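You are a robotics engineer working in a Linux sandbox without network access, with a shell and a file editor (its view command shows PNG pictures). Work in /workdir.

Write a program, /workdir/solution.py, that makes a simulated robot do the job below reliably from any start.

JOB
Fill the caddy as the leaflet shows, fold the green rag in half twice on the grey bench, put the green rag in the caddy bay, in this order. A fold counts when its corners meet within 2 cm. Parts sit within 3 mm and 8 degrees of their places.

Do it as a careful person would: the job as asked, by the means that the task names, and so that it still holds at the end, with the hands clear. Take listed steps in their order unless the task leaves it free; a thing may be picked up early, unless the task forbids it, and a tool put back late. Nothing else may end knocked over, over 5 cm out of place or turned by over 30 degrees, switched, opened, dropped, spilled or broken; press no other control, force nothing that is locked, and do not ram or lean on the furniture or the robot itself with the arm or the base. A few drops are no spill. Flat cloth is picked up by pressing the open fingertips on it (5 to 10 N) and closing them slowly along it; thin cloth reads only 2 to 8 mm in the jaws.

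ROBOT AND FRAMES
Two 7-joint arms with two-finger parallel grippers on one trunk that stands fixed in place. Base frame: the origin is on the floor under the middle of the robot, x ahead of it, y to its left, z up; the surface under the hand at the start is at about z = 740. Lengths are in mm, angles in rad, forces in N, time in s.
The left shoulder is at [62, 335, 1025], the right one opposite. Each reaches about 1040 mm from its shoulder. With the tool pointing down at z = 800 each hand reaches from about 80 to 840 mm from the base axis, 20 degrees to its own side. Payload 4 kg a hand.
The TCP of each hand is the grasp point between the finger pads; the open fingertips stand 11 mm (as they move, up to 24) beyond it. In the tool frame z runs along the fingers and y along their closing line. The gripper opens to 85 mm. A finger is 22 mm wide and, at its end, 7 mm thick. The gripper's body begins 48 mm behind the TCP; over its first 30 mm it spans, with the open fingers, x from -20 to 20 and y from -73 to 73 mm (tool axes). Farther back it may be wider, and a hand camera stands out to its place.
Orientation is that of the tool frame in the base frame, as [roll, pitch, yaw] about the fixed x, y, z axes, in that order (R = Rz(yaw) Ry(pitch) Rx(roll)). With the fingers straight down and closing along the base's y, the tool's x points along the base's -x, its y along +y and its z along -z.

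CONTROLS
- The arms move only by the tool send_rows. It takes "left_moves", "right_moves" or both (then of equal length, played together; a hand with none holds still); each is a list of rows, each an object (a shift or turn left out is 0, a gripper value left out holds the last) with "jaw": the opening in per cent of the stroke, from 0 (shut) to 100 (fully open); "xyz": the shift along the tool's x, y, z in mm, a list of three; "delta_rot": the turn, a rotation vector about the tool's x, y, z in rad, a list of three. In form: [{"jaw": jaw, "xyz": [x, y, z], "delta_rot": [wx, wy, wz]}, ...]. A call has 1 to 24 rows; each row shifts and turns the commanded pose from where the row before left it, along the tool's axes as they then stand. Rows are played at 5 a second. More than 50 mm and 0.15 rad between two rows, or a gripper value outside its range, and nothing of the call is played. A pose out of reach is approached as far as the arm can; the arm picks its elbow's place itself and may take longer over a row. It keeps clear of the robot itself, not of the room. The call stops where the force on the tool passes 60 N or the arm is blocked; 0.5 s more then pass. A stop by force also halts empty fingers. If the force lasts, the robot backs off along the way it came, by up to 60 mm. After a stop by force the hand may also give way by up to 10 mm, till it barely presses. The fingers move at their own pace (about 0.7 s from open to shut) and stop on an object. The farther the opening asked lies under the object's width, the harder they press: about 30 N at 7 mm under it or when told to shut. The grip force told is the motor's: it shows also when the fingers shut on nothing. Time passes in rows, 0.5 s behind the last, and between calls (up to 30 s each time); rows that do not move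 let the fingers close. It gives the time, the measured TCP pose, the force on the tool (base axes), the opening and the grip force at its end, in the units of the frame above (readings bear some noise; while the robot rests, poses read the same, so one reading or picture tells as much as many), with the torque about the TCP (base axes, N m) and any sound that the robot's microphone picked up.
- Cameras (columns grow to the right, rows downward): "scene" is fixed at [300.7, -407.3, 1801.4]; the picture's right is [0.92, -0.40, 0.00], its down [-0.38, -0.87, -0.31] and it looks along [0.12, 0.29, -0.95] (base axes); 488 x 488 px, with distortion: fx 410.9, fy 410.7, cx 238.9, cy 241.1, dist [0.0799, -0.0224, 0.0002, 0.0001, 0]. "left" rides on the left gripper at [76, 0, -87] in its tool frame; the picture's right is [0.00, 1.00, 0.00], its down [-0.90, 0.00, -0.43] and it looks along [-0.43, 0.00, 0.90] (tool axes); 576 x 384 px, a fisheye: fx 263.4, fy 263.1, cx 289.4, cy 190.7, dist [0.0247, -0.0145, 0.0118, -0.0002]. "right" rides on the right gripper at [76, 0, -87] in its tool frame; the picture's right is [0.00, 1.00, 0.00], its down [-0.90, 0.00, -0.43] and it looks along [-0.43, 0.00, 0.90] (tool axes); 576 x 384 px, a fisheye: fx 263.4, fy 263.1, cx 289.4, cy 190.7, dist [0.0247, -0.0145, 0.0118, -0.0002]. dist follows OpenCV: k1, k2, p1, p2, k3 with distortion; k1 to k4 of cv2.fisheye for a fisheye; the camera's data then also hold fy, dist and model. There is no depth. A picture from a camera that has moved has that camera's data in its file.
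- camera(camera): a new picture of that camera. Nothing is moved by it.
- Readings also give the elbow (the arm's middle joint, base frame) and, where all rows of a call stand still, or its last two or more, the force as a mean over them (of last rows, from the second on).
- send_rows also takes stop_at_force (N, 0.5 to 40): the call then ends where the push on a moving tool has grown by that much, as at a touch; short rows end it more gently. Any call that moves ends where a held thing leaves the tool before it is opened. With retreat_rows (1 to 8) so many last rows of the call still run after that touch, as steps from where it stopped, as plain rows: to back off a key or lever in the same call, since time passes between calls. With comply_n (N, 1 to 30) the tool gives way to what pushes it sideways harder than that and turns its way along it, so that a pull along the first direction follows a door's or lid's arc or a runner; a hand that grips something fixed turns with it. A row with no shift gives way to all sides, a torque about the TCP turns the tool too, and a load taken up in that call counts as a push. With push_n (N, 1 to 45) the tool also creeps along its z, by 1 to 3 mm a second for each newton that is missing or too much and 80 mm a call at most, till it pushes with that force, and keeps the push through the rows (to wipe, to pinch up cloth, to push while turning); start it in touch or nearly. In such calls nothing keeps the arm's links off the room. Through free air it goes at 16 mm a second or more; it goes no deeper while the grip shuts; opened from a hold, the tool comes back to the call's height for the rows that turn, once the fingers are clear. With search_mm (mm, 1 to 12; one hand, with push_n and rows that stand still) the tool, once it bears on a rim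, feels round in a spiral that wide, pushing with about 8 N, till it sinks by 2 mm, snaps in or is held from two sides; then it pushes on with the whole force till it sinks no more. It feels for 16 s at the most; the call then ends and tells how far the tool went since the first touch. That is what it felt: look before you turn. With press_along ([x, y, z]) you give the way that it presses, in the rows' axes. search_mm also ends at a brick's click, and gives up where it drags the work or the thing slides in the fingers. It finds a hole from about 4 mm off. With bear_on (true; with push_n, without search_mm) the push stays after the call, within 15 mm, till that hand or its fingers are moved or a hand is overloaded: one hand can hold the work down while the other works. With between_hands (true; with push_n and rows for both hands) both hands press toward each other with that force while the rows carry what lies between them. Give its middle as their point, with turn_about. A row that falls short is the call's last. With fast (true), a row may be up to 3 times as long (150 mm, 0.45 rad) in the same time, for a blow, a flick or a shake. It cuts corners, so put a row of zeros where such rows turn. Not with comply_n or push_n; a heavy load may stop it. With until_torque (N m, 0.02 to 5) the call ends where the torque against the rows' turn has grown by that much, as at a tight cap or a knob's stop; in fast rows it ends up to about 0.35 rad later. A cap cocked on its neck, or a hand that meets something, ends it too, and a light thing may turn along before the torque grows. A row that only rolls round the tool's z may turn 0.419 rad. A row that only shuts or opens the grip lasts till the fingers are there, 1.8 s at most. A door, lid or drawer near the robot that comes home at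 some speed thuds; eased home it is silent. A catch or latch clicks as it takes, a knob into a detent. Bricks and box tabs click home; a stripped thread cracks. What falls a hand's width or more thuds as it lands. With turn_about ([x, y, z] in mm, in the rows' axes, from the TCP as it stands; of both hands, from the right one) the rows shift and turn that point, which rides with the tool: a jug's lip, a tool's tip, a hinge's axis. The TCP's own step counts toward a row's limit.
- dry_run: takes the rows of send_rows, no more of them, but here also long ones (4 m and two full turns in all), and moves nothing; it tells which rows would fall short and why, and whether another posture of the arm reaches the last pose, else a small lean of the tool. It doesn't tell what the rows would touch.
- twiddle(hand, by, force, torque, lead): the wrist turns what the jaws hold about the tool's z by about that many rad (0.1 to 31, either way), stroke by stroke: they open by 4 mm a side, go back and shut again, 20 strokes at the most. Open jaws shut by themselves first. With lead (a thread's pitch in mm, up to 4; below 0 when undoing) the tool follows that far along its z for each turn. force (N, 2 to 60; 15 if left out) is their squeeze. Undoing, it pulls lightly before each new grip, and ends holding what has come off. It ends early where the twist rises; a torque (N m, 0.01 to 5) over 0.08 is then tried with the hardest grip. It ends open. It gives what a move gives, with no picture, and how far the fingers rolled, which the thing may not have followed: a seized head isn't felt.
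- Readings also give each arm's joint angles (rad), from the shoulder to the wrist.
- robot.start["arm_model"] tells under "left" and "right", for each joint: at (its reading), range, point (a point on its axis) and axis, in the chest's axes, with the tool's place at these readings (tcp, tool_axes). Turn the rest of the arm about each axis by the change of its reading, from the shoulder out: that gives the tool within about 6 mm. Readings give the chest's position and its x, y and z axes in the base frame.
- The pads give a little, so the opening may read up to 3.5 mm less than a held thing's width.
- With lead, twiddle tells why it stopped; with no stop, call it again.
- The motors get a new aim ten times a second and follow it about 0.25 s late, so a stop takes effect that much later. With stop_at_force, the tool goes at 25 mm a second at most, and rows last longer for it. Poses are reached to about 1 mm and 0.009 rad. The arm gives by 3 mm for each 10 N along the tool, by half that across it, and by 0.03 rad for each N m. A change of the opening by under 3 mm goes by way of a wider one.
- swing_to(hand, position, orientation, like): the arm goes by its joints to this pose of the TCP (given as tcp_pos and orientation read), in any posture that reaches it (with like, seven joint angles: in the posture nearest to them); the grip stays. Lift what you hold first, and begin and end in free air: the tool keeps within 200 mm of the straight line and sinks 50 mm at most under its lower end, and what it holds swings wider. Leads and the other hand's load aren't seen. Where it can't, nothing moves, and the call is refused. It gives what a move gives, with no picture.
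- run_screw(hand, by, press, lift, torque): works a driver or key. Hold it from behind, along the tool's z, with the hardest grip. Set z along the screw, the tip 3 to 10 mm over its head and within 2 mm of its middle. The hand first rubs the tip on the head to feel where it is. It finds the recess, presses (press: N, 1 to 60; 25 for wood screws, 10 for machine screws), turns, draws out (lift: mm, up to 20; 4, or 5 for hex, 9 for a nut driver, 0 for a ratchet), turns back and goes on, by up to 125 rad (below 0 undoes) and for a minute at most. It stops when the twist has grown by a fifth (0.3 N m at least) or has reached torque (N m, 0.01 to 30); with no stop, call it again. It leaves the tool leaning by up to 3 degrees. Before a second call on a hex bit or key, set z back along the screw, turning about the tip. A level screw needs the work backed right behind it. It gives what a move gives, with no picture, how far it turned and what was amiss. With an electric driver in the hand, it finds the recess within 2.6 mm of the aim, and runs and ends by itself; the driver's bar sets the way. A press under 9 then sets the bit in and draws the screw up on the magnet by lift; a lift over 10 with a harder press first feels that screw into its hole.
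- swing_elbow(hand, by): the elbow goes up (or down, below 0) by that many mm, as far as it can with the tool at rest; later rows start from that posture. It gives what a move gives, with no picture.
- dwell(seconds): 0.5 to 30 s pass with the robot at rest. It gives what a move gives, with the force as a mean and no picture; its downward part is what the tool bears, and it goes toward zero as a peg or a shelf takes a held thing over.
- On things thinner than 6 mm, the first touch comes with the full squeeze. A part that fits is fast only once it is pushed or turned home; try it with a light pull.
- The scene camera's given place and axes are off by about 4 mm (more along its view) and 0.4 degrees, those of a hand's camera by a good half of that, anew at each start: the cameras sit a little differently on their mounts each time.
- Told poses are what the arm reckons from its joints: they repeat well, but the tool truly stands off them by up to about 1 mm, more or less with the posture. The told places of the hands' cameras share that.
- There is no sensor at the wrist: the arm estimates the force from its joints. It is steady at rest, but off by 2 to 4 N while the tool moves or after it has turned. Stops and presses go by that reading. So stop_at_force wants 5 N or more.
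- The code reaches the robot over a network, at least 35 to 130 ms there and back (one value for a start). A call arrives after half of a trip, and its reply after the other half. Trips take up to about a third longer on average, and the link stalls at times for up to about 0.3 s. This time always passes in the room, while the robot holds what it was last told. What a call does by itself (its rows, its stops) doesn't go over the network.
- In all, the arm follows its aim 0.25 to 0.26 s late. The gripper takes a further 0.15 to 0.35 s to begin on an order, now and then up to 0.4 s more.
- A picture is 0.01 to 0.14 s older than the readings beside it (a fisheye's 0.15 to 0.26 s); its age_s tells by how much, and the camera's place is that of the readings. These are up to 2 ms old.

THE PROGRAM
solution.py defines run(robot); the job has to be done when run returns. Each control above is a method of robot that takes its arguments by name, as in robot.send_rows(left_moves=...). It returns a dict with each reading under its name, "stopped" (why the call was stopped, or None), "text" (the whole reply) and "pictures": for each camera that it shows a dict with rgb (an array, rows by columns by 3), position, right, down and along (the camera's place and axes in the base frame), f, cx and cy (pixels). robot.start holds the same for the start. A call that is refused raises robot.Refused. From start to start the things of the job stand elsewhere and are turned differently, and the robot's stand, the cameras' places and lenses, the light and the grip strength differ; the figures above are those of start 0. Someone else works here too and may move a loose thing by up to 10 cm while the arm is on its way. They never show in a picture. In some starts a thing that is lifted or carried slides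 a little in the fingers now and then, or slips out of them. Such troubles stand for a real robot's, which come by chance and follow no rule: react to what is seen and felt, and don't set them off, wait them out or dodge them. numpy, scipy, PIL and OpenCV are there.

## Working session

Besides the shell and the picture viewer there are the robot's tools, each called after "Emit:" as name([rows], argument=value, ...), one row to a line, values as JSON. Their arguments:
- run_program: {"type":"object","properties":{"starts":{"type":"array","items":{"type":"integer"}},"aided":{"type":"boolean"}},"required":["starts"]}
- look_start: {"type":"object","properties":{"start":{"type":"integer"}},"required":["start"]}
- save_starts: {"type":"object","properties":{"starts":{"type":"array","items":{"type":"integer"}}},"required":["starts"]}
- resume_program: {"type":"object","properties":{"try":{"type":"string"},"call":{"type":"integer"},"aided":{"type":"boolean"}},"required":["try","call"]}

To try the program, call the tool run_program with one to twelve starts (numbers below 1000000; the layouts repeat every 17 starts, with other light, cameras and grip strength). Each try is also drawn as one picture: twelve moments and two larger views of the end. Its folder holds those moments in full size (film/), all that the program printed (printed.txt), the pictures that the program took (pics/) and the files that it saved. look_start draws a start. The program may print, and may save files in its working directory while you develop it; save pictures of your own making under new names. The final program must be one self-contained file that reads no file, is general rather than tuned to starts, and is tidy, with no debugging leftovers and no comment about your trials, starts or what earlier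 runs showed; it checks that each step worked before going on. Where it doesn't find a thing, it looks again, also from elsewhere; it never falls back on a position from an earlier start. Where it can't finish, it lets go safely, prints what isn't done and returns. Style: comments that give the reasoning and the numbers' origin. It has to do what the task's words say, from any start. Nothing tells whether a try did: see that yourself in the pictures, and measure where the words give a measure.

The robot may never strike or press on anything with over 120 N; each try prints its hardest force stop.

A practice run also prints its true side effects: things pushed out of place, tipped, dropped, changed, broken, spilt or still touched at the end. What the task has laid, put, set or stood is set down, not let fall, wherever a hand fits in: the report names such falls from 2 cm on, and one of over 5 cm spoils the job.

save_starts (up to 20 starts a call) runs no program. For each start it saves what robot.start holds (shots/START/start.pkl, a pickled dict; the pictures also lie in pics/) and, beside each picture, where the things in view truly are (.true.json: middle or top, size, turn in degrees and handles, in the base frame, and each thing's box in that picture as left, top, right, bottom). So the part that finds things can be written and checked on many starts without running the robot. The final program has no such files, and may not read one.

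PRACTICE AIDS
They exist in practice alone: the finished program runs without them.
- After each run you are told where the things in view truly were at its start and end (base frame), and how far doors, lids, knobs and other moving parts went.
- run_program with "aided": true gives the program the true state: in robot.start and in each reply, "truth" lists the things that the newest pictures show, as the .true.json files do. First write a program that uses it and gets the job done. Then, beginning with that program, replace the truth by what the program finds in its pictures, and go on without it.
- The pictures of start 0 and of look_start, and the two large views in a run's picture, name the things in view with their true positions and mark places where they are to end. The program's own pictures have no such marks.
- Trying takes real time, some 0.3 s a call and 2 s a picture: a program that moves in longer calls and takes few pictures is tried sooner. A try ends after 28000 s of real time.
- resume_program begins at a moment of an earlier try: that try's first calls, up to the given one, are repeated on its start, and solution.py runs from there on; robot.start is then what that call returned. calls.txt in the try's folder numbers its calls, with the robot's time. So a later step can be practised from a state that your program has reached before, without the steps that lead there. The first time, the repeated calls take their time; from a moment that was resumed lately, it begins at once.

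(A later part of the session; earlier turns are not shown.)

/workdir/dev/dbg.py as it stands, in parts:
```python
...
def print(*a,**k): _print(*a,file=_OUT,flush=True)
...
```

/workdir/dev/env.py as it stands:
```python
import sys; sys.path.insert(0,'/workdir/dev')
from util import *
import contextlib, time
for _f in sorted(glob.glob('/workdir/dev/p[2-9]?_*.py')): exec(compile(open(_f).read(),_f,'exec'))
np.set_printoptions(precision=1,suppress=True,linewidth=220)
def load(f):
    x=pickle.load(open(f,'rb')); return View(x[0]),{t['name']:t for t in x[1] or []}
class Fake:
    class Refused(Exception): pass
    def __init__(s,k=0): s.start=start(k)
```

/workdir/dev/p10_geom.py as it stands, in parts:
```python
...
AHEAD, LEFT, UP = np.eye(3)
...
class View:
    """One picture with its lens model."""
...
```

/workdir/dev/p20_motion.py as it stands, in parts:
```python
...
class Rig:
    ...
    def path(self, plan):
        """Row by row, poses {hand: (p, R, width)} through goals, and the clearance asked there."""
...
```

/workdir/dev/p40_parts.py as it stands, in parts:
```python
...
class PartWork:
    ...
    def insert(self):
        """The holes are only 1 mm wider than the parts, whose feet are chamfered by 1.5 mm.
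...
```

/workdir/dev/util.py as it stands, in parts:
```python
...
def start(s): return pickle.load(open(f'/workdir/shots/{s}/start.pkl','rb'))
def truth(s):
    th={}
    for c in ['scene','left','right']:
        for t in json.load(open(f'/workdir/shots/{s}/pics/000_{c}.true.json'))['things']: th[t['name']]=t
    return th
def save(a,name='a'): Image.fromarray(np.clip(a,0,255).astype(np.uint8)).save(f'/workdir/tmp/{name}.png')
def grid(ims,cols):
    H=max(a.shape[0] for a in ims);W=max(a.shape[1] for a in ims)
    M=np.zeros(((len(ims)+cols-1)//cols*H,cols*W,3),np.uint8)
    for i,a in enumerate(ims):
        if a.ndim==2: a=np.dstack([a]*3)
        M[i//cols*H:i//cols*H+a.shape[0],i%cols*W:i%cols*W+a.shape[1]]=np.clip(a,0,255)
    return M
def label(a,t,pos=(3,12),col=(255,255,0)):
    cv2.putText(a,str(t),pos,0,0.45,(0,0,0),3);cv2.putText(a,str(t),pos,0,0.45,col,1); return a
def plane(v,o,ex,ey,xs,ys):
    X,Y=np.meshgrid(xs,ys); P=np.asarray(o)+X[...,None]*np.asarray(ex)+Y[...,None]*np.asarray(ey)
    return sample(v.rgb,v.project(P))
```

View /workdir/tmp/b.png

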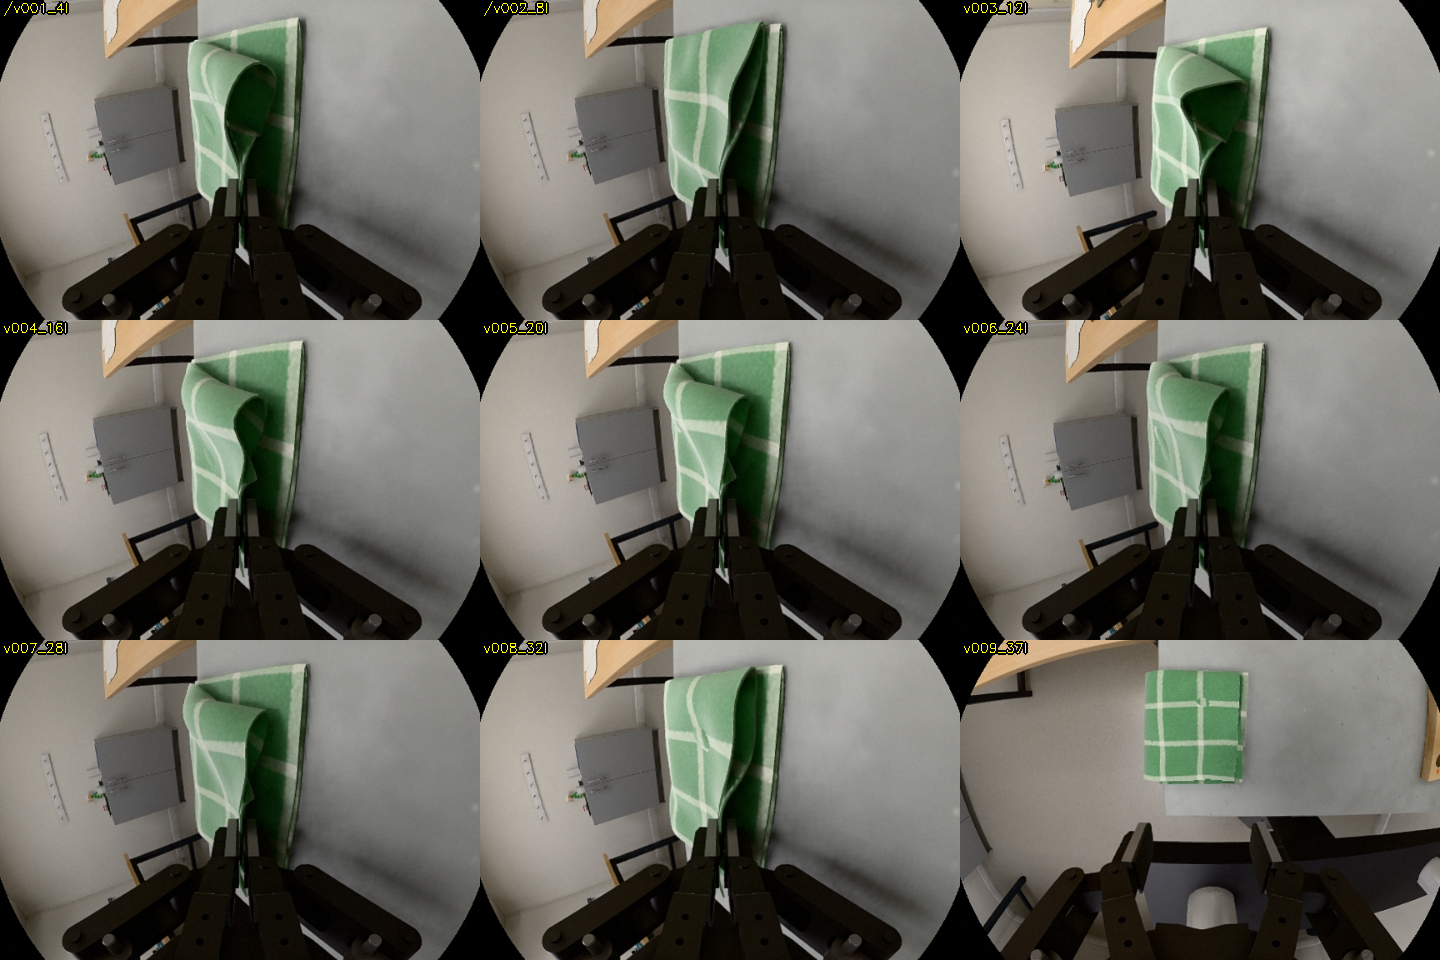

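```bash
cd /workdir/dev; cat p40_parts.py; cat dbg_parts.py t_parts.py
```

```text
# ------------------------------------------------------- filling the caddy

class Grasp:
    """A way to hold a part across its axis.

    The tool leans by `lean` from the axis, and its fingertips stand `depth`
    beyond the axis point `height` above the foot.
    """

    def __init__(self, part, height, depth, lean):
        self.part, self.height, self.depth, self.lean = part, height, depth, lean
        self.width = 2 * part.shape.radius

    def pose(self, foot, axis, side):
        R = axes_along(axis) @ tool_down(side, self.lean)
        return foot + self.height * axis + (self.depth - finger_length(self.width)) * R[:, 2], R

    def lowest(self, foot, axis, side):
        """Height of the lowest corner of the opened fingertips."""
        R = self.pose(foot, axis, side)[1]
        return (foot[2] + self.height * axis[2] + self.depth * R[2, 2]
                - np.abs(R[2, :2]) @ [11, self.width / 2 + 15])


def along_pads(R):
    """The way up that runs along the pads, and so past what is between them."""
    return unit(UP - R[2, 1] * R[:, 1])


class PartWork:
    """Puts the parts into their holes with the right hand."""

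    # Where the pads meet each part's axis: on its full width, and clear of the 18 mm deep holes.
    HEIGHTS = {"bottle": 37.0, "brush": 90.0, "cup": 39.0, "jar": 33.0}
    PLAY = 16.0  # the fingers open so much wider than the part
    SIDES = np.arange(24) * np.pi / 12

    def __init__(self, rig, site):
        self.rig, self.site, self.hand = rig, site, rig.right
        self.grasp = None
        self.held = None  # foot and axis of the held part in the tool frame

    # -- planning

    def room_at(self, grasp, foot, axis, side):
        """A mark for a pose of the hand: its clearance there and just above, or -inf."""
        hand, (p, R) = self.hand, grasp.pose(foot, axis, side)
        lifts = (0, 35, 80)
        ease = min(hand.ease(p + z * UP, R) for z in lifts)
        if ease < 0.08:
            return -np.inf
        balls = hand.balls(p, R, grasp.width + self.PLAY, laden=False)
        # Setting a part upright later swings what is far from the fingers.
        balls[:, 3] += 0.08 * np.clip(np.linalg.norm(balls[:, :3] - p, axis=1) - 100, 0, 200)
        gap = self.rig.room.gap(balls[40:], [grasp.part.name])[0]  # fingertips are kept up by their depth
        for z in lifts:
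            if gap > 1:
                gap = min(gap, self.rig.gap({hand: balls + [*z * along_pads(R), 0]}, [grasp.part.name, "bench", "deck"])[0])
        return min(gap, 14) + 3 * min(ease, 0.5) if gap > 1 else -np.inf

    def best_side(self, grasp, foot, axis, ground):
        """The roomiest side for a grasp whose fingertips stay above a ground, as (mark, side)."""
        sides = [side for side in angle_of(axis) + self.SIDES if grasp.lowest(foot, axis, side) > ground]
        return max([(-np.inf, 0.0)] + [(self.room_at(grasp, foot, axis, side), side) for side in sides])

    def choose(self, part, leans, places):
        """The first grasp with good room at the part and at one of the places, else the roomiest.

        A place is (foot, axis, height of its ground). Gives the grasp, its side and the place.
        """
        ground = part.foot[2] - part.shape.radius * norm(part.axis[:2]) + 1
        best = (0, None)
        for lean, depth in itertools.product(leans, (11, 7, 3) + (1,) * (part.name == "brush")):
            grasp = Grasp(part, self.height(part), depth, lean)
            mark, side = self.best_side(grasp, part.foot, part.axis, ground)
            for place in places:
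                if mark > best[0]:
                    both = min(mark, self.best_side(grasp, *place)[0])
                    best = (both, (grasp, side, place)) if both > best[0] else best
                if best[0] > 7:
                    return best[1]
        return best[1]

    def slot(self, part):
        caddy = self.site.caddy
        return caddy.seat(part.name), UP, caddy.hole(part.name)[2] + 3

    def stands(self, part):
        """Places to stand a part up on the bench; the brush does not stand by itself."""
        spots = self.site.free_spots(part.foot)
        spots = spots[np.linalg.norm(spots - part.foot, axis=1) > 60 * (part.tilt < 0.06)]
        return [(spot, UP, BENCH + 3) for spot in spots[::len(spots) // 20 + 1]] * (part.name != "brush")

    def beds(self, part):
        """Places to lay a part down, crosswise to the arm: only so can it be stood up from there."""
        spots = self.site.free_spots(np.array([560, -370, BENCH]))[:120:8]
        grasps = [Grasp(part, self.height(part), 1, lean) for lean in (0.9, -0.9, 1.35, -1.35)]
        for spot, side in itertools.product(spots, (1.6, -1.6, 2.1, -2.1)):
            way = heading(self.hand.bearing(spot) + side)
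            bed = (spot + part.shape.radius * UP - part.shape.height / 2 * way, way, BENCH + 1)
            goal = self.slot(part) if part.name == "brush" else (spot, UP, BENCH + 3)
            lying = np.linspace([*bed[0], 0], [*bed[0] + part.shape.height * way, 0], 8)
            if self.rig.room.gap(lying, ["bench", part.name])[0] > part.shape.radius + 15 and any(
                    all(self.best_side(grasp, *place)[0] > 6 for place in (bed, goal)) for grasp in grasps):
                yield bed

    def height(self, part):
        """Off the middle, a part that does not stand would swing between the pads."""
        height = self.HEIGHTS[part.name.split()[-1]]
        return height if part.tilt < 0.06 or part.name == "brush" else min(height, 0.6 * part.shape.height)

    def plan(self, part):
        """Straight into the hole if the part stands; else it is first stood up on the bench.

        Gives the grasp, its side, and the place on the bench if there is one.
        """
        leans = sorted(np.arange(-1.65, 1.7, 0.15), key=abs)
        if part.tilt < 0.06 or part.name == "brush":
            choice = self.choose(part, leans, [self.slot(part)])
            if choice:
                return (*choice[:2], None)
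        choice = self.choose(part, leans[:17], self.stands(part))
        if not choice and part.tilt > 1:
            leans = [way * (np.pi / 2 + off) for off in (0, 0.25, -0.25, 0.5, -0.5, 0.7) for way in (1, -1)]
            choice = self.choose(part, leans, list(itertools.islice(self.beds(part), 8)))
        if not choice:
            raise Trouble(f"the hand finds no room to move the {part.name}")
        return choice

    # -- moves

    def creep(self, p, R, step):
        """Go straight to a pose in short rows; tells whether a touch ended that.

        The force reading jumps where the joints change their way, so a touch has to repeat itself.
        """
        last = None
        for _ in range(5):
            if not self.hand.go(Goal(p, R, speed=5 * step), touching=list(self.site.solids), stop_at_force=6):
                return False
            if last is not None and norm(self.hand.p - last) < 1.5:
                break
            last, step = self.hand.p, min(step, 2)
        return True

    def put_at(self, p, R):
        """A short move, with what it misses made up for: poses are reached to only 1 mm."""
        for _ in range(2):
            if norm(p - self.hand.p) > 0.3:
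                self.hand.go(Goal(p, R, speed=70), touching=list(self.site.solids))

    def lift(self, by):
        self.hand.go(Goal(self.hand.p + by * UP, speed=60), touching=list(self.site.solids))

    def check(self, part):
        """Measure a part again from close by."""
        slack = [4, 4, 0.01, 1e-4, 1e-4] if part.tilt < 0.06 else [2, 2, 2, 0.04, 0.04]
        views = [self.hand.look()]
        seen, foot, axis = max((part.refine(views, part.foot, axes_along(part.axis), slack, reaches)
                                for reaches in ((7, 4, 2.5), (3, 2.5))), key=lambda find: find[0])
        if seen < 0.22:
            raise Trouble(f"the {part.name} is not where it was")
        part.foot, part.axis = foot, axis

    def pick(self, grasp, side):
        hand, part, self.grasp = self.hand, grasp.part, grasp
        p, R = grasp.pose(part.foot, part.axis, side)
        top = max(part.foot[2], part.foot[2] + part.shape.height * part.axis[2]) + part.shape.radius
        above = (top + 5 - grasp.lowest(part.foot, part.axis, side)) * along_pads(R)
        hand.travel(Goal(p + above, R), jaw=grasp.width + self.PLAY)
        self.check(part)
        p, R = grasp.pose(part.foot, part.axis, side)
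        self.put_at(p + above, R)
        if self.creep(p, R, 5) and norm(hand.p - p) > 4:
            raise Trouble(f"the fingers met something beside the {part.name}")
        self.put_at(p, R)
        hand.grip(0)
        if not self.gripping():
            raise Trouble(f"the fingers missed the {part.name}")
        # The jaws have centred the part and set it square to themselves.
        flat = np.array([1, 0, 1])
        point = (part.foot + grasp.height * part.axis - hand.p) @ hand.R * flat
        axis = unit(part.axis @ hand.R * flat)
        self.hold(point - grasp.height * axis, axis)
        self.site.solids.pop(part.name)
        self.lift(28)

    def gripping(self):
        """The pads give, so the opening may read up to 3.5 mm under the part's width."""
        return -4 < self.hand.width - self.grasp.width < 2.5

    def hold(self, foot, axis):
        self.held, shape = (foot, axis), self.grasp.part.shape
        heights = np.linspace(shape.radius, shape.height - shape.radius, 6)
        self.hand.load = np.column_stack([foot + heights[:, None] * axis, np.full(6, 1.2 * shape.radius)])

    foot = property(lambda self: self.hand.p + self.hand.R @ self.held[0])

    def carrying(self, foot, axis, side):
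        """The hand's pose that brings the part, as it really is held, to a place."""
        R = self.grasp.pose(foot, axis, side)[1]
        R = turn(np.cross(R @ self.held[1], axis)) @ R
        return foot - R @ self.held[0], R

    def release(self):
        hand, part = self.hand, self.grasp.part
        if self.held:
            part.foot, part.axis = self.foot, hand.R @ self.held[1]
        hand.grip(self.grasp.width + self.PLAY - 4)
        self.grasp, self.held, hand.load = None, None, np.empty((0, 4))
        top = part.foot[2] + part.shape.height * max(part.axis[2], 0) + part.shape.radius
        self.lift(max(top + 15 - hand.tip[2], 5))
        self.site.note(part)

    def lower(self, place, side, beyond):
        """Carry the part over a place (foot, axis) and lower it till it touches."""
        foot, axis = place
        self.hand.travel(Goal(*self.carrying(foot + 35 * UP, axis, side)))
        if not self.gripping():
            raise Trouble(f"the {self.grasp.part.name} has slipped")
        self.creep(*self.carrying(foot - beyond * UP, axis, side), 2)

    def set_down(self, foot, axis, ground):
        self.lower((foot, axis), self.best_side(self.grasp, foot, axis, ground)[1], 8)
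        self.release()

    def gauge(self):
        """Measure how the part sits in the fingers: it may have slid down or swung between the pads.

        One view leaves its distance open, so its foot is first set on the bay's plain floor.
        """
        hand, grasp, bay = self.hand, self.grasp, self.site.caddy.bay
        self.lower((bay, UP), self.best_side(grasp, bay, UP, bay[2])[1], 10)
        pads, pivot = hand.R[:, 1], self.foot + grasp.height * UP
        poses = [(turn(pads * angle), at_height(pivot + shift * np.cross(UP, pads), bay[2]))
                 for angle in np.arange(-0.4, 0.41, 0.01) for shift in np.arange(-7, 7.1, 0.5)]
        poses = [(R, t - R[:, 2] * [1, 1, 0] * (pivot[2] - bay[2]) / R[2, 2]) for R, t in poses]
        R, foot = poses[np.argmax(sharpness(hand.look(), grasp.part.shape, poses, pads))]
        self.hold((foot - hand.p) @ hand.R, R[:, 2] @ hand.R)
        self.lift(10)

    def insert(self):
        """The holes are only 1 mm wider than the parts, whose feet are chamfered by 1.5 mm.

        So the first aim is by sight; after a miss the grasp is measured and the hole is felt for.
        """
        hand, site, part = self.hand, self.site, self.grasp.part
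        side = self.best_side(self.grasp, *self.slot(part))[1]
        halfway = BENCH + (Caddy.DECK + Caddy.FLOOR) / 2

        def over(height, off=0):
            return self.carrying(site.caddy.hole(part.name) + height * UP + off, UP, side)

        for offsets in ([0], [0], 1.3 * spokes(side + np.arange(4) * np.pi / 2)):
            hand.travel(Goal(*over(30)))
            if not self.gripping() or not site.track_caddy(hand.look()):
                raise Trouble(f"the {part.name} or the caddy is not where it was")
            for off in offsets:
                if not self.creep(*over(6, off), 4):
                    self.put_at(*over(6, off))
                    self.creep(*over(-26, off), 1.6)
                # Feeling round would swing the long brush between the pads.
                if halfway < self.foot[2] < BENCH + Caddy.DECK + 2 and part.name != "brush":
                    self.rig.send({hand: [{}] * 3}, push_n=8, search_mm=3,
                                  press_along=(-UP @ hand.R).tolist())
                if self.foot[2] < halfway:
                    return self.release()
                self.lift(over(7)[0][2] - hand.p[2] if len(offsets) > 1 else 25)
            if len(offsets) == 1:
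                self.gauge()
        raise Trouble(f"the {part.name} does not go into its hole")

    def deliver(self):
        """Insert the held part; after a failure, find the caddy anew and try once more."""
        try:
            self.insert()
        except Trouble as trouble:
            if not self.gripping():
                raise
            print(f"trying again: {trouble}")
            self.lift(30)
            self.site.find_caddy()
            self.insert()

    def let_go(self):
        """Free the hand after a failure: what it still holds is set down on the bench."""
        if self.held and self.gripping():
            part = self.grasp.part
            self.lift(25)
            for place in itertools.chain(self.stands(part), self.beds(part)):
                if self.best_side(self.grasp, *place)[0] > 3:
                    with contextlib.suppress(Blocked):
                        return self.set_down(*place)
            self.creep(self.hand.p + (BENCH - self.foot[2]) * UP, None, 3)
        if self.grasp:
            self.release()

    def move(self, part):
        """Take a part one step on; tells whether it then sits in its hole."""
        if part.foot is None:
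            raise Trouble(f"the {part.name} is not in view")
        if part.tilt < 0.12 and norm(part.foot - self.site.caddy.seat(part.name)) < 4:
            return True
        grasp, side, place = self.plan(part)
        self.pick(grasp, side)
        if place:
            self.set_down(*place)
            return False
        self.deliver()
        return self.site.seated(part, self.hand.look()) or self.site.seated(
            part, self.hand.view(part.middle, 280, self.hand.bearing(part.foot) + np.array([0.7, 0, -0.7])))

    def fill(self):
        """All parts in the leaflet's order. Whenever things have changed, they are looked at anew."""
        site = self.site
        site.find_parts()
        for part in site.parts:
            for _ in range(6):
                try:
                    if part.name in site.filled or self.move(part):
                        break
                except Trouble as trouble:
                    print(f"trying again: {trouble}")
                    self.let_go()
                site.find_parts()
            else:
                raise Trouble(f"the {part.name} is not in its hole")
            site.filled.append(part.name)
TN=dict(zip(SHAPES,['grey dropper bottle','brown dropper bottle','orange dropper bottle','red stippling brush','white rinsing cup','yellow pigment jar']))
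def _r(v,k=1): return str(np.round(v,k).tolist() if k else np.round(v).astype(int).tolist()).replace(', ',',')
def _err(rig,part):
    t=T(rig,TN[part.name]); return f"{_r(part.middle-t['centre'],0)} {np.degrees(part.tilt):.0f}/{t['tilt']}" if t and part.foot is not None else 'none'
def _cad(s):
    t=T(s.rig,'paint caddy'); return t and f"cad {_r((s.caddy.t-t['centre'])[:2])} {np.degrees(s.caddy.yaw)-t['yaw']:.1f}"
hook(Site,'survey',lambda s,r: note(s.rig,'site',s.front,s.left,s.wall,_cad(s),_r(s.rig.right.mount*[1,1,1,300,300,300])))
hook(Site,'spot_parts',lambda s,r,parts,*a: note(s.rig,'found',*[p.name[:3]+f' {p.seen:.2f} '+_err(s.rig,p) for p in parts]))
hook(PartWork,'plan',lambda s,r,part: note(s.rig,'plan',part.name,f'lean {r[0].lean:.2f} d{r[0].depth} side {wrap(r[1]):.1f}',r[2] and (_r(r[2][0],0),_r(r[2][1]))))
_SEEN=[]
hook(Part,'refine',lambda s,r,*a,**k: _SEEN.append(r[0]))
hook(PartWork,'check',lambda s,r,part: note(s.rig,f' check {_SEEN[-1]:.2f}',_err(s.rig,part)))
def _held(s):
    p=s.grasp.part; t=T(s.rig,TN[p.name]); a=s.hand.R@s.held[1]
    return t and f"err {_r(s.foot+a*p.shape.height/2-t['centre'],0)} {np.degrees(np.arccos(min(a[2],1))):.0f}/{t['tilt']}"
def _foot(s): return _r(s.foot-s.site.caddy.hole(s.grasp.part.name))
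hook(PartWork,'creep',lambda s,r,*a,**k: s.held and note(s.rig,' creep',r,_foot(s),_r(s.hand.force,0)))
hook(Site,'seated',lambda s,r,p,*v: r or note(s.rig,' NOT seated',p.name,_err(s.rig,p)))
hook(PartWork,'gauge',lambda s,r: note(s.rig,' GAUGE',_r(s._h[0]),'>',_r(s.held[0]),_r(np.degrees(s.held[1]-s._h[1])[:2]),_held(s)),lambda s: setattr(s,'_h',s.held))
hook(Site,'track_caddy',lambda s,r,v: 'PW' in _TRUTH and _TRUTH['PW'].held and note(s.rig,' held',r,_held(_TRUTH['PW']),_cad(s)))
hook(PartWork,'__init__',lambda s,r,*a: _TRUTH.__setitem__('PW',s))
def run(robot):
    rig=Rig(robot)
    try:
        site=Site(rig); site.survey(); w=PartWork(rig,site); w.fill(); site.go_home(rig.right); rig.right.look(); note(rig,'DONE')
    except Trouble as e: note(rig,'TROUBLE',e)
    except Exception: print(_tb.format_exc()[-900:])
```

```bash
cd /workdir/dev; cat p35_things.py; ls ../shots | tr '\n' ' '; cat util.py
```

```text
# ------------------------------------------------------------- the things

class Caddy:
    """The caddy: x runs from the deck with the holes to the bay. Sizes are from close pictures."""

    DECK, FLOOR, RIM = 24.0, 6.0, 34.0
    HOLES = {"grey bottle": (-136, 66, 12.8), "brown bottle": (-136, 0, 12.8),
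             "orange bottle": (-136, -66, 12.8), "brush": (-56, -4, 4.55),
             "cup": (-78, 48, 22.3), "jar": (-78, -48, 18.3)}

    def __init__(self, R, t):
        self.R, self.t = R, t

    @classmethod
    def shape(cls, filled=()):
        shape = Flat()
        for name, (x, y, radius) in cls.HOLES.items():
            if name not in filled:
                shape.bore(np.array([x, y, cls.DECK]), radius)
        shape.border([-165, -98, cls.DECK], [-165, 98, cls.DECK], AHEAD, "wood")
        shape.border([165, -98, cls.RIM], [165, 98, cls.RIM], -AHEAD, "wood", 28)
        for y in (-105, 105):
            shape.border([-158, y, cls.DECK], [-50, y, cls.DECK], -y * LEFT, "wood")
            shape.border([-25, y, cls.RIM], [158, y, cls.RIM], -y * LEFT, "wood", 28)
        return shape

    def point(self, x, y, z=0.0):
        return self.t + self.R @ [x, y, z]

    def hole(self, name):
        """The middle of a hole's mouth."""
        return self.point(*self.HOLES[name][:2], self.DECK)

    def seat(self, name):
        """Where a part's foot stands in its hole."""
        return self.point(*self.HOLES[name][:2], self.FLOOR)

    def covers(self, points, margin=0.0):
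        """Whether points lie over the bay, which is 192 by 196 mm inside."""
        return (np.abs((points - self.bay) @ self.R)[..., :2] < np.add([96, 98], margin)).all(-1)

    yaw = property(lambda self: angle_of(self.R[:, 0]))
    bay = property(lambda self: self.point(62, 0, self.FLOOR))
    left = property(lambda self: self.t[1] + np.abs(self.R[1]) @ [165, 105, 0])

    def solids(self):
        def box(x, y, *size):
            return Box(self.point(x, y), size, self.R)

        return {"deck": [box(-103, 0, 124, 210, self.DECK)], "bay": [box(62, 0, 206, 210, self.FLOOR)],
                "caddy's wall": [box(x, 0, 7, 210, self.RIM) for x in (-37.5, 161.5)]
                + [box(62, y, 206, 7, self.RIM) for y in (-101.5, 101.5)]}


# The leaflet is an A3 sheet that leans back; its frame lies at the middle of its foot.
LEAFLET_UP = unit([134, 0, 265])


def leaflet_shape():
    """The sheet's borders and those of the two brown drawings at its foot."""
    def spot(right, up):
        return up * LEAFLET_UP - right * LEFT

    shape = Flat()
    for paint, corners in (("white", [(-210, 100), (-210, 0), (210, 0), (210, 100)]),
                           ("print", [(20, 110), (20, 15), (182, 15), (182, 110)]),
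                           ("print", [(-190, 85), (-160, 17), (-12, 57)])):
        for a, b in zip(corners, corners[1:]):
            shape.border(spot(*a), spot(*b), spot(a[1] - b[1], b[0] - a[0]), paint, 22)
    return shape


def board_shape():
    shape = Flat()
    corners = np.array([[-95, -65, 8], [95, -65, 8], [95, 65, 8], [-95, 65, 8]])
    for a, b in zip(corners, np.roll(corners, -1, axis=0)):
        shape.border(a, b, np.cross(UP, b - a), "wood")
    return shape


def bottle(paint):
    return Lathe((0, 11, paint), (1.5, 12.5, paint), (21.7, 12.5, paint), (32, 12.5, "label"),
                 (47, 12.5, paint), (52, 8, paint), (65, 8, "white"), (65, 4, "white"), (78, 3, "white"),
                 (78, 0, "white"))


# In the leaflet's order: step 2 is the bottles, step 3 the rest.
SHAPES = {
    "grey bottle": bottle("grey"),
    "brown bottle": bottle("brown"),
    "orange bottle": bottle("orange"),
    "brush": Lathe((0, 3.5, "red"), (1.5, 4.4, "red"), (99.5, 4.4, "red"), (120, 4.2, None),
                   (128, 4.8, "bristle"), (135, 3.5, "bristle"), (141, 0.8, "bristle"), (141, 0, "bristle")),
    "cup": Lathe((0, 20, "white"), (2, 22, "white"), (56, 22, "white"), (56, 18.7, "white"),
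                 (56, 0, "hollow")),
    "jar": Lathe((0, 16.5, "yellow"), (1.5, 18, "yellow"), (32, 18, "yellow"), (32, 17.6, "yellow"),
                 (41.5, 17.6, "black"), (41.5, 0, "black")),
}


def axes_along(axis):
    """The smallest turn that takes the upright to an axis."""
    return turn(unit(np.cross(UP, axis)) * np.arccos(np.clip(axis[2], -1, 1)))


class Part:
    """One of the things that go into the caddy, and where it was last seen."""

    BOARD = 8.0  # some stand on the bottle board, which is so thick
    SEEN, SURE = 0.33, 0.45  # evidence; chance likenesses on the bench stay under 0.3

    def __init__(self, name):
        self.name, self.shape = name, SHAPES[name]
        self.seen, self.foot, self.axis = 0.0, None, UP

    middle = property(lambda self: self.foot + self.axis * self.shape.height / 2)
    tilt = property(lambda self: float(np.arccos(np.clip(self.axis[2], -1, 1))))

    def solids(self):
        corners = self.shape.corners
        return [Rod(self.foot + h0 * self.axis, self.axis, h1 - h0, max(r0, r1))
                for (r0, h0), (r1, h1) in zip(corners, corners[1:]) if h1 > h0]

    def leads(self, views, allowed):
        """Lines of sight to patches of the part's paints, with each paint's height on the part."""
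        heights = (self.shape.corners[1:, 1] + self.shape.corners[:-1, 1]) / 2
        for view, paint in itertools.product(views, set(self.shape.paints) - {None, PAINT["grey"], PAINT["label"]}):
            height = np.median(heights[np.equal(self.shape.paints, paint)])
            like = np.exp(-np.nan_to_num(unlikeness(view)[paint], nan=9) ** 2 / 3)
            size = 263 * min(self.shape.radius, 10) / (view.pos[2] - BENCH) / 2
            patch = cv2.GaussianBlur(like, (0, 0), size) - cv2.GaussianBlur(like, (0, 0), 5 * size)
            rows, columns = np.nonzero((patch == ndimage.maximum_filter(patch, 15)) & (patch > 0.08))
            pixels = np.column_stack([columns, rows])[np.argsort(-patch[rows, columns])]
            for pixel in pixels[allowed(view.on_plane(pixels, BENCH + height))][:6]:
                yield view, pixel, height

    def outline(self, axis):
        """What shows of the loose part: the brush is upright only in a socket."""
        return self.shape.sunk() if self.name == "brush" and axis[2] > 0.9 else self.shape

    def refine(self, views, foot, R, spread, reaches=(5, 3.5, 2.5, 2), shape=None):
        """Fit the part near a pose; gives (evidence, foot, axis).

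        `spread` is how far its middle may be off along the axes R, and turned about the first two.
        """
        half, shape = self.shape.height / 2, shape or self.outline(R[:, 2])

        def pose(x):
            axes = R @ turn([x[3], x[4], 0])
            return axes, foot + R @ (x[:3] + half * UP) - half * axes[:, 2]

        axes, place = pose(fit(views, shape, pose, np.array(spread), reaches))
        return float(evidence(views, shape, axes, place)[0]), place, axes[:, 2]

    def best_fit(self, views, allowed, axes, ground):
        """The best fit of the part along any of these axes, on a ground of about that height."""
        finds, tried = [], []
        for (view, pixel, height), axis in itertools.product(self.leads(views, allowed), axes):
            rest = ground + self.shape.radius * norm(axis[:2])
            foot = view.on_plane(pixel, rest + height * axis[2]) - height * axis
            if all(norm(foot - p) > 9 or axis is not u for p, u in tried):
                tried.append((foot, axis))
                finds.append(search(views, self.outline(axis), [axes_along(axis)], lattice(foot, 18, 3), 2))
        fits = [self.refine(views, t, R, [6, 6, 6, 0.15, 0.15])
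                for _, R, t in sorted(finds, key=lambda find: -find[0])[:4]]
        return max([(0.0, None, UP)] + [f for f in fits if allowed(f[1])], key=lambda f: f[0])

    def find(self, views, allowed, caddy):
        """Look for the part standing, lying, and at last at any slant on the caddy."""
        def on_caddy(points):
            return allowed(points) & (np.abs((points - caddy.t) @ caddy.R)[..., :2] < [170, 110]).all(-1)

        lying = list(spokes(np.arange(14) * np.pi / 7))
        slanted = [unit(way + UP) for way in lying[::2]]
        best = (0.0, None, UP)
        if self.foot is not None and allowed(self.foot):
            best = self.refine(views, self.foot, axes_along(self.axis), [6, 6, 6, 0.15, 0.15])
        for where, axes, ground in ((allowed, [UP], 4), (allowed, lying, 4),
                                    (on_caddy, [UP] + slanted + lying, Caddy.DECK)):
            # A lying jar or cup can pass for a slanted one, so only an upright find ends it early.
            if best[0] < self.SURE or (axes is lying and best[2][2] < 0.994):
                best = max(best, self.best_fit(views, where, axes, BENCH + ground), key=lambda f: f[0])
        self.seen, self.foot, self.axis = best
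        if self.foot is not None and self.tilt < 0.11 and self.foot[2] < BENCH + 2 * self.BOARD:
            level = BENCH + self.BOARD * (self.foot[2] > BENCH + self.BOARD / 2)
            self.foot, self.axis = at_height(self.middle, level), UP
0 1 10 11 12 13 14 15 16 2 3 4 5 6 7 8 9 import sys,json,pickle,glob,os
sys.path.insert(0,'/workdir/dev')
from p10_geom import *
from PIL import Image
def loadpic(path):
    path=path.replace('.png','').replace('.json','')
    d=json.load(open(path+'.json')); d['rgb']=np.array(Image.open(path+'.png').convert('RGB')); return d
def start(s): return pickle.load(open(f'/workdir/shots/{s}/start.pkl','rb'))
def truth(s):
    th={}
    for c in ['scene','left','right']:
        for t in json.load(open(f'/workdir/shots/{s}/pics/000_{c}.true.json'))['things']: th[t['name']]=t
    return th
def save(a,name='a'): Image.fromarray(np.clip(a,0,255).astype(np.uint8)).save(f'/workdir/tmp/{name}.png')
def grid(ims,cols):
    H=max(a.shape[0] for a in ims);W=max(a.shape[1] for a in ims)
    M=np.zeros(((len(ims)+cols-1)//cols*H,cols*W,3),np.uint8)
    for i,a in enumerate(ims):
        if a.ndim==2: a=np.dstack([a]*3)
        M[i//cols*H:i//cols*H+a.shape[0],i%cols*W:i%cols*W+a.shape[1]]=np.clip(a,0,255)
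    return M
def label(a,t,pos=(3,12),col=(255,255,0)):
    cv2.putText(a,str(t),pos,0,0.45,(0,0,0),3);cv2.putText(a,str(t),pos,0,0.45,col,1); return a
def plane(v,o,ex,ey,xs,ys):
    X,Y=np.meshgrid(xs,ys); P=np.asarray(o)+X[...,None]*np.asarray(ex)+Y[...,None]*np.asarray(ey)
    return sample(v.rgb,v.project(P))
```

```bash
cd /workdir; export OMP_NUM_THREADS=1; python3 - <<'E'
import sys; sys.path.insert(0,'/workdir/dev')
from env import *
ims=[]
for k in range(17):
    s=start(k); v=View(s['pictures']['scene']); t=truth(k); c=np.array(t['paint caddy']['centre']); r=np.array(t['green rag']['centre'])
    print(k,c[:2],t['paint caddy']['yaw'],r,t['green rag']['top_z'], [(n,x['centre'],x.get('size')) for n,x in t.items() if not any(w in n for w in ('caddy','bottle','rag','jar','cup','brush','bench'))])
    im=plane(v,np.array([c[0],c[1]+180,755]),-LEFT,-AHEAD,np.linspace(-400,400,330),np.linspace(-300,300,248)).copy(); ims.append(label(im,k))
save(grid(ims,5))
E
```

```text
0 [492. -81.] -95.0 [520. 229. 759.] 808.0 []
1 [553. -85.] 72.0 [531. 202. 760.] 806.0 []
2 [552.  28.] 104.0 [517. 232. 771.] 818.0 []
3 [ 438. -218.] 102.0 [492.  45. 761.] 805.0 []
4 [414. -33.] 79.0 [429. 209. 768.] 813.0 []
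5 [ 495. -194.] 78.0 [534. 106. 768.] 832.0 []
6 [ 551. -118.] -97.0 [518. 212. 764.] 810.0 []
7 [ 503. -161.] 74.0 [503. 131. 761.] 796.0 []
8 [ 525. -154.] 66.0 [505. 169. 763.] 811.0 []
9 [ 487. -159.] 96.0 [528. 107. 758.] 803.0 []
10 [ 469. -215.] -79.0 [450.  39. 764.] 804.0 []
11 [535. -97.] -99.0 [552. 155. 762.] 808.0 []
12 [489. -94.] 72.0 [503. 232. 765.] 800.0 []
13 [ 386. -133.] 111.0 [415. 176. 764.] 807.0 []
14 [ 512. -195.] -91.0 [501. 127. 763.] 802.0 []
15 [ 530. -130.] 178.0 [539. 184. 759.] 797.0 []
16 [ 547. -159.] -97.0 [552. 158. 764.] 808.0 []
```

View /workdir/tmp/a.png

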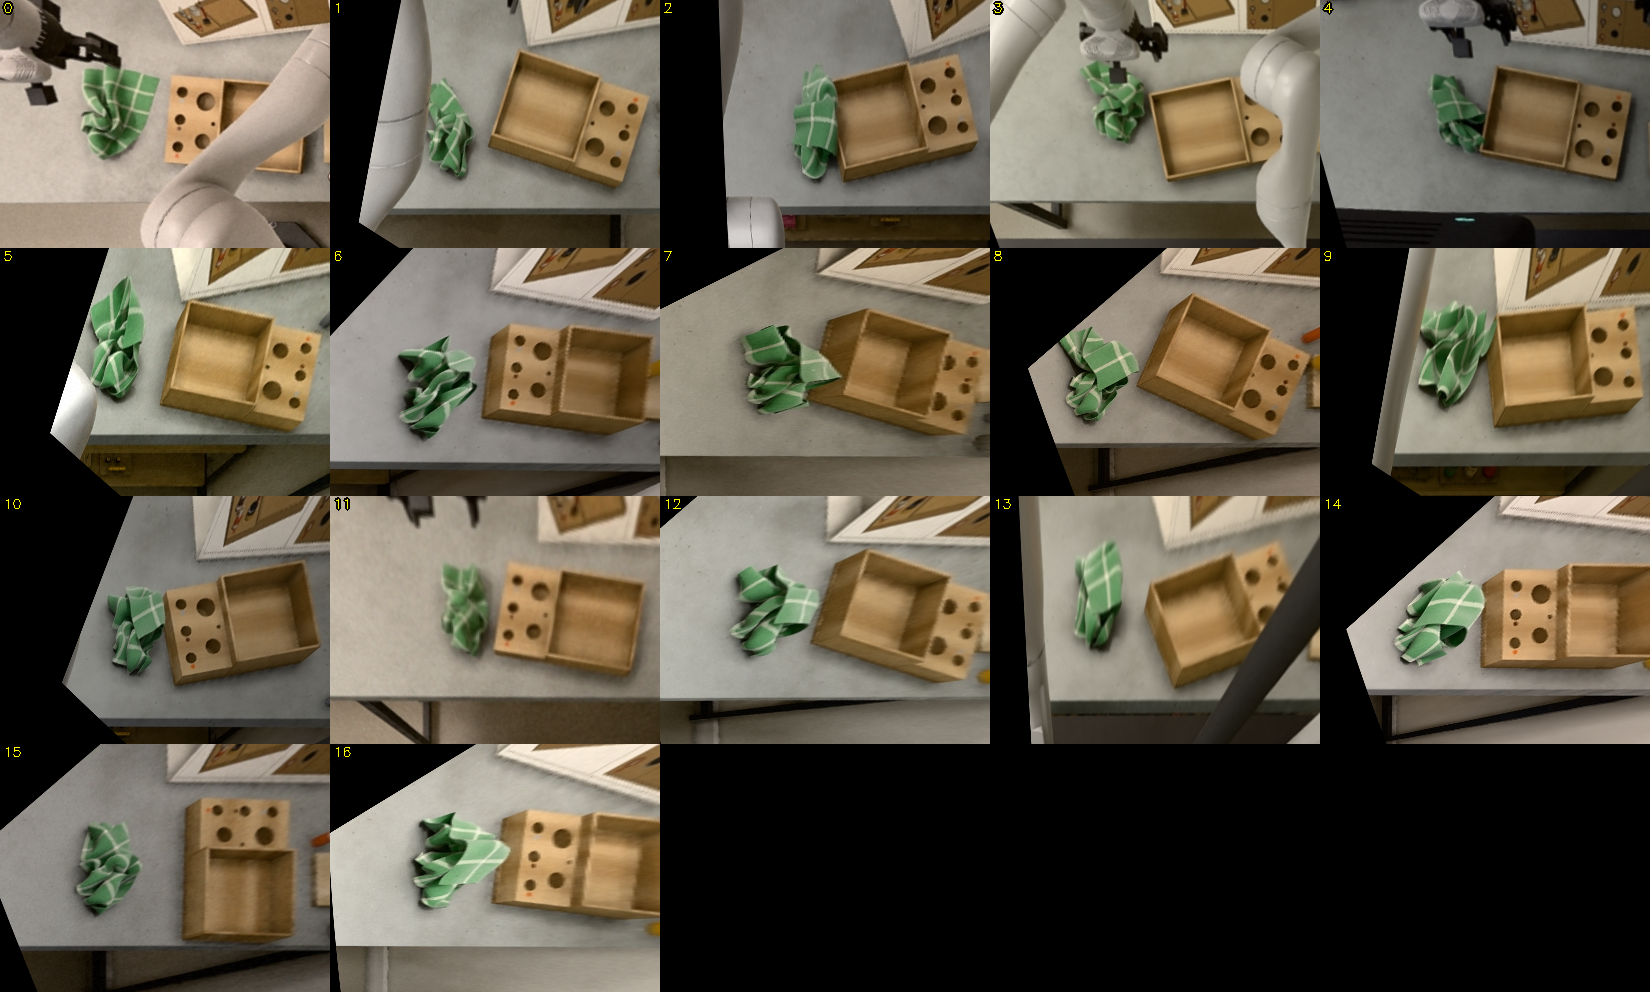

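```bash
cd /workdir; ls -d runs/*start4 runs/*start2 runs/*start9 runs/*start21 runs/*start19 runs/*start26 2>/dev/null| tr '\n' ' '; for d in runs/05?_start4; do echo $d; head -20 $d/out.txt | cut -c1-160; python3 - <<E
import json
for l in list(open('$d/log.jsonl'))[:40]:
    r=json.loads(l); t={x['name']:x for x in r.get('truth') or []}
    if 'paint caddy' in t: print(r['n'],r['control'],t['paint caddy']['centre'],t['paint caddy']['yaw'],t['paint caddy'].get('tilt'),r['left_tcp_pos'],r['left_force'],r['left_gripper_width'],t.get('green rag',{}).get('own_corners'))
E
done | head -90
```

```text
runs/002_start4 runs/005_start4 runs/005_start9 runs/011_start4 runs/014_start2 runs/014_start9 runs/025_start2 runs/025_start4 runs/025_start9 runs/027_start2 runs/027_start9 runs/038_start19 runs/038_start21 runs/038_start26 runs/040_start21 runs/041_start21 runs/042_start21 runs/043_start21 runs/05?_start4head: cannot open 'runs/05?_start4/out.txt' for reading: No such file or directory
Traceback (most recent call last):
  File "<stdin>", line 2, in <module>
FileNotFoundError: [Errno 2] No such file or directory: 'runs/05?_start4/log.jsonl'
```

```bash
cd /workdir; for d in runs/011_start4 runs/025_start4; do echo $d; ls $d | head -12 | tr '\n' ' '; python3 - <<E
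import json
for l in list(open('$d/log.jsonl'))[:24]:
    r=json.loads(l); t={x['name']:x for x in r.get('truth') or []}
    if 'paint caddy' in t: print(r['n'],r['control'],t['paint caddy']['centre'],t['paint caddy']['yaw'],t['paint caddy'].get('tilt'),r['left_tcp_pos'],r['left_force'],r['left_gripper_width'],t.get('green rag',{}).get('own_corners'))
E
done | head -70; export OMP_NUM_THREADS=1; python3 - <<'E'
import sys; sys.path.insert(0,'/workdir/dev')
from env import *
ims=[]
for d in ('011_start4','025_start4','025_start2','025_start9'):
  for f in sorted(glob.glob(f'/workdir/runs/{d}/v*.pkl'))[:3]:
    pic=pickle.load(open(f,'rb'))[0]; ims.append(label(cv2.resize(pic['rgb'],(528,352)),f[14:-4]))
save(grid(ims,3))
E
```

```text
runs/011_start4
calls.txt film film.png log.jsonl out.txt pics printed.txt solution.py v0.pkl v1.pkl v2.pkl v3.pkl 1 send_rows [414.0, -33.0, 757.0] 79.0 0 [453.5, 78.6, 1080.1] [-1.6, 4.6, -1.2] 85.1 [[410.0, 240.0, 741.0], [353.0, 148.0, 742.0], [389.0, 221.0, 813.0], [519.0, 241.0, 742.0]]
2 send_rows [414.0, -33.0, 757.0] 79.0 0 [453.3, 78.1, 1080.1] [-2.4, 5.2, -0.7] 85.1 [[410.0, 240.0, 741.0], [353.0, 148.0, 742.0], [389.0, 221.0, 813.0], [519.0, 241.0, 742.0]]
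3 send_rows [414.0, -33.0, 757.0] 79.0 0 [458.8, 219.5, 769.0] [-2.4, 2.4, 9.6] 50.9 [[398.0, 234.0, 741.0], [341.0, 152.0, 749.0], [412.0, 228.0, 769.0], [522.0, 248.0, 742.0]]
4 send_rows [414.0, -33.0, 757.0] 79.0 0 [458.7, 219.8, 771.0] [-2.3, 2.8, 6.0] 7.7 [[403.0, 236.0, 741.0], [341.0, 152.0, 749.0], [424.0, 230.0, 767.0], [526.0, 249.0, 741.0]]
5 send_rows [414.0, -33.0, 757.0] 79.0 0 [458.8, 218.8, 892.5] [-2.4, 4.1, 3.0] 0.0 [[403.0, 238.0, 741.0], [341.0, 153.0, 749.0], [430.0, 241.0, 782.0], [526.0, 246.0, 741.0]]
6 send_rows [414.0, -33.0, 757.0] 79.0 0 [635.5, 373.4, 1190.9] [-5.2, 4.0, 0.3] 0.0 [[403.0, 238.0, 741.0], [341.0, 153.0, 749.0], [430.0, 241.0, 782.0], [526.0, 246.0, 741.0]]
7 dwell [414.0, -33.0, 757.0] 79.0 0 [635.8, 373.4, 1190.4] [-4.9, 4.1, 0.6] 0.0 [[403.0, 238.0, 741.0], [341.0, 153.0, 749.0], [430.0, 241.0, 782.0], [526.0, 246.0, 741.0]]
8 send_rows [414.0, -33.0, 757.0] 79.0 0 [453.0, 375.0, 928.5] [-2.1, 3.4, 1.0] 0.0 [[403.0, 238.0, 741.0], [341.0, 153.0, 749.0], [430.0, 241.0, 782.0], [526.0, 246.0, 741.0]]
9 send_rows [414.0, -33.0, 757.0] 79.0 0 [453.1, 375.0, 928.4] [-2.3, 3.7, 1.1] 49.9 [[403.0, 238.0, 741.0], [341.0, 153.0, 749.0], [430.0, 241.0, 782.0], [526.0, 246.0, 741.0]]
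10 send_rows [414.0, -33.0, 757.0] 79.0 0 [460.2, 374.2, 1049.3] [-3.8, 7.7, 1.1] 49.9 [[403.0, 238.0, 741.0], [341.0, 153.0, 749.0], [430.0, 241.0, 782.0], [526.0, 246.0, 741.0]]
runs/025_start4
calls.txt film film.png log.jsonl out.txt pics printed.txt solution.py v001_5l.pkl v002_8l.pkl v003_20r.pkl v004_33l.pkl 1 send_rows [414.0, -33.0, 757.0] 79.0 0 [450.1, 282.6, 1079.4] [-1.4, 4.3, -0.5] 85.1 [[410.0, 240.0, 741.0], [353.0, 148.0, 742.0], [389.0, 221.0, 813.0], [519.0, 241.0, 742.0]]
2 send_rows [414.0, -33.0, 757.0] 79.0 0 [450.5, 300.0, 1084.3] [-4.1, 4.3, -0.5] 85.1 [[410.0, 240.0, 741.0], [353.0, 148.0, 742.0], [389.0, 221.0, 813.0], [519.0, 241.0, 742.0]]
3 send_rows [414.0, -33.0, 757.0] 79.0 0 [450.5, 299.8, 1084.1] [-3.4, 4.5, -0.2] 85.1 [[410.0, 240.0, 741.0], [353.0, 148.0, 742.0], [389.0, 221.0, 813.0], [519.0, 241.0, 742.0]]
4 send_rows [414.0, -33.0, 757.0] 79.0 0 [450.5, 299.8, 1084.1] [-4.3, 5.8, 1.0] 85.1 [[410.0, 240.0, 741.0], [353.0, 148.0, 742.0], [389.0, 221.0, 813.0], [519.0, 241.0, 742.0]]Traceback (most recent call last):
  File "<stdin>", line 4, in <module>
KeyError: 'left_tcp_pos'
Traceback (most recent call last):
  File "<stdin>", line 4, in <module>
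KeyError: 'left_tcp_pos'
```

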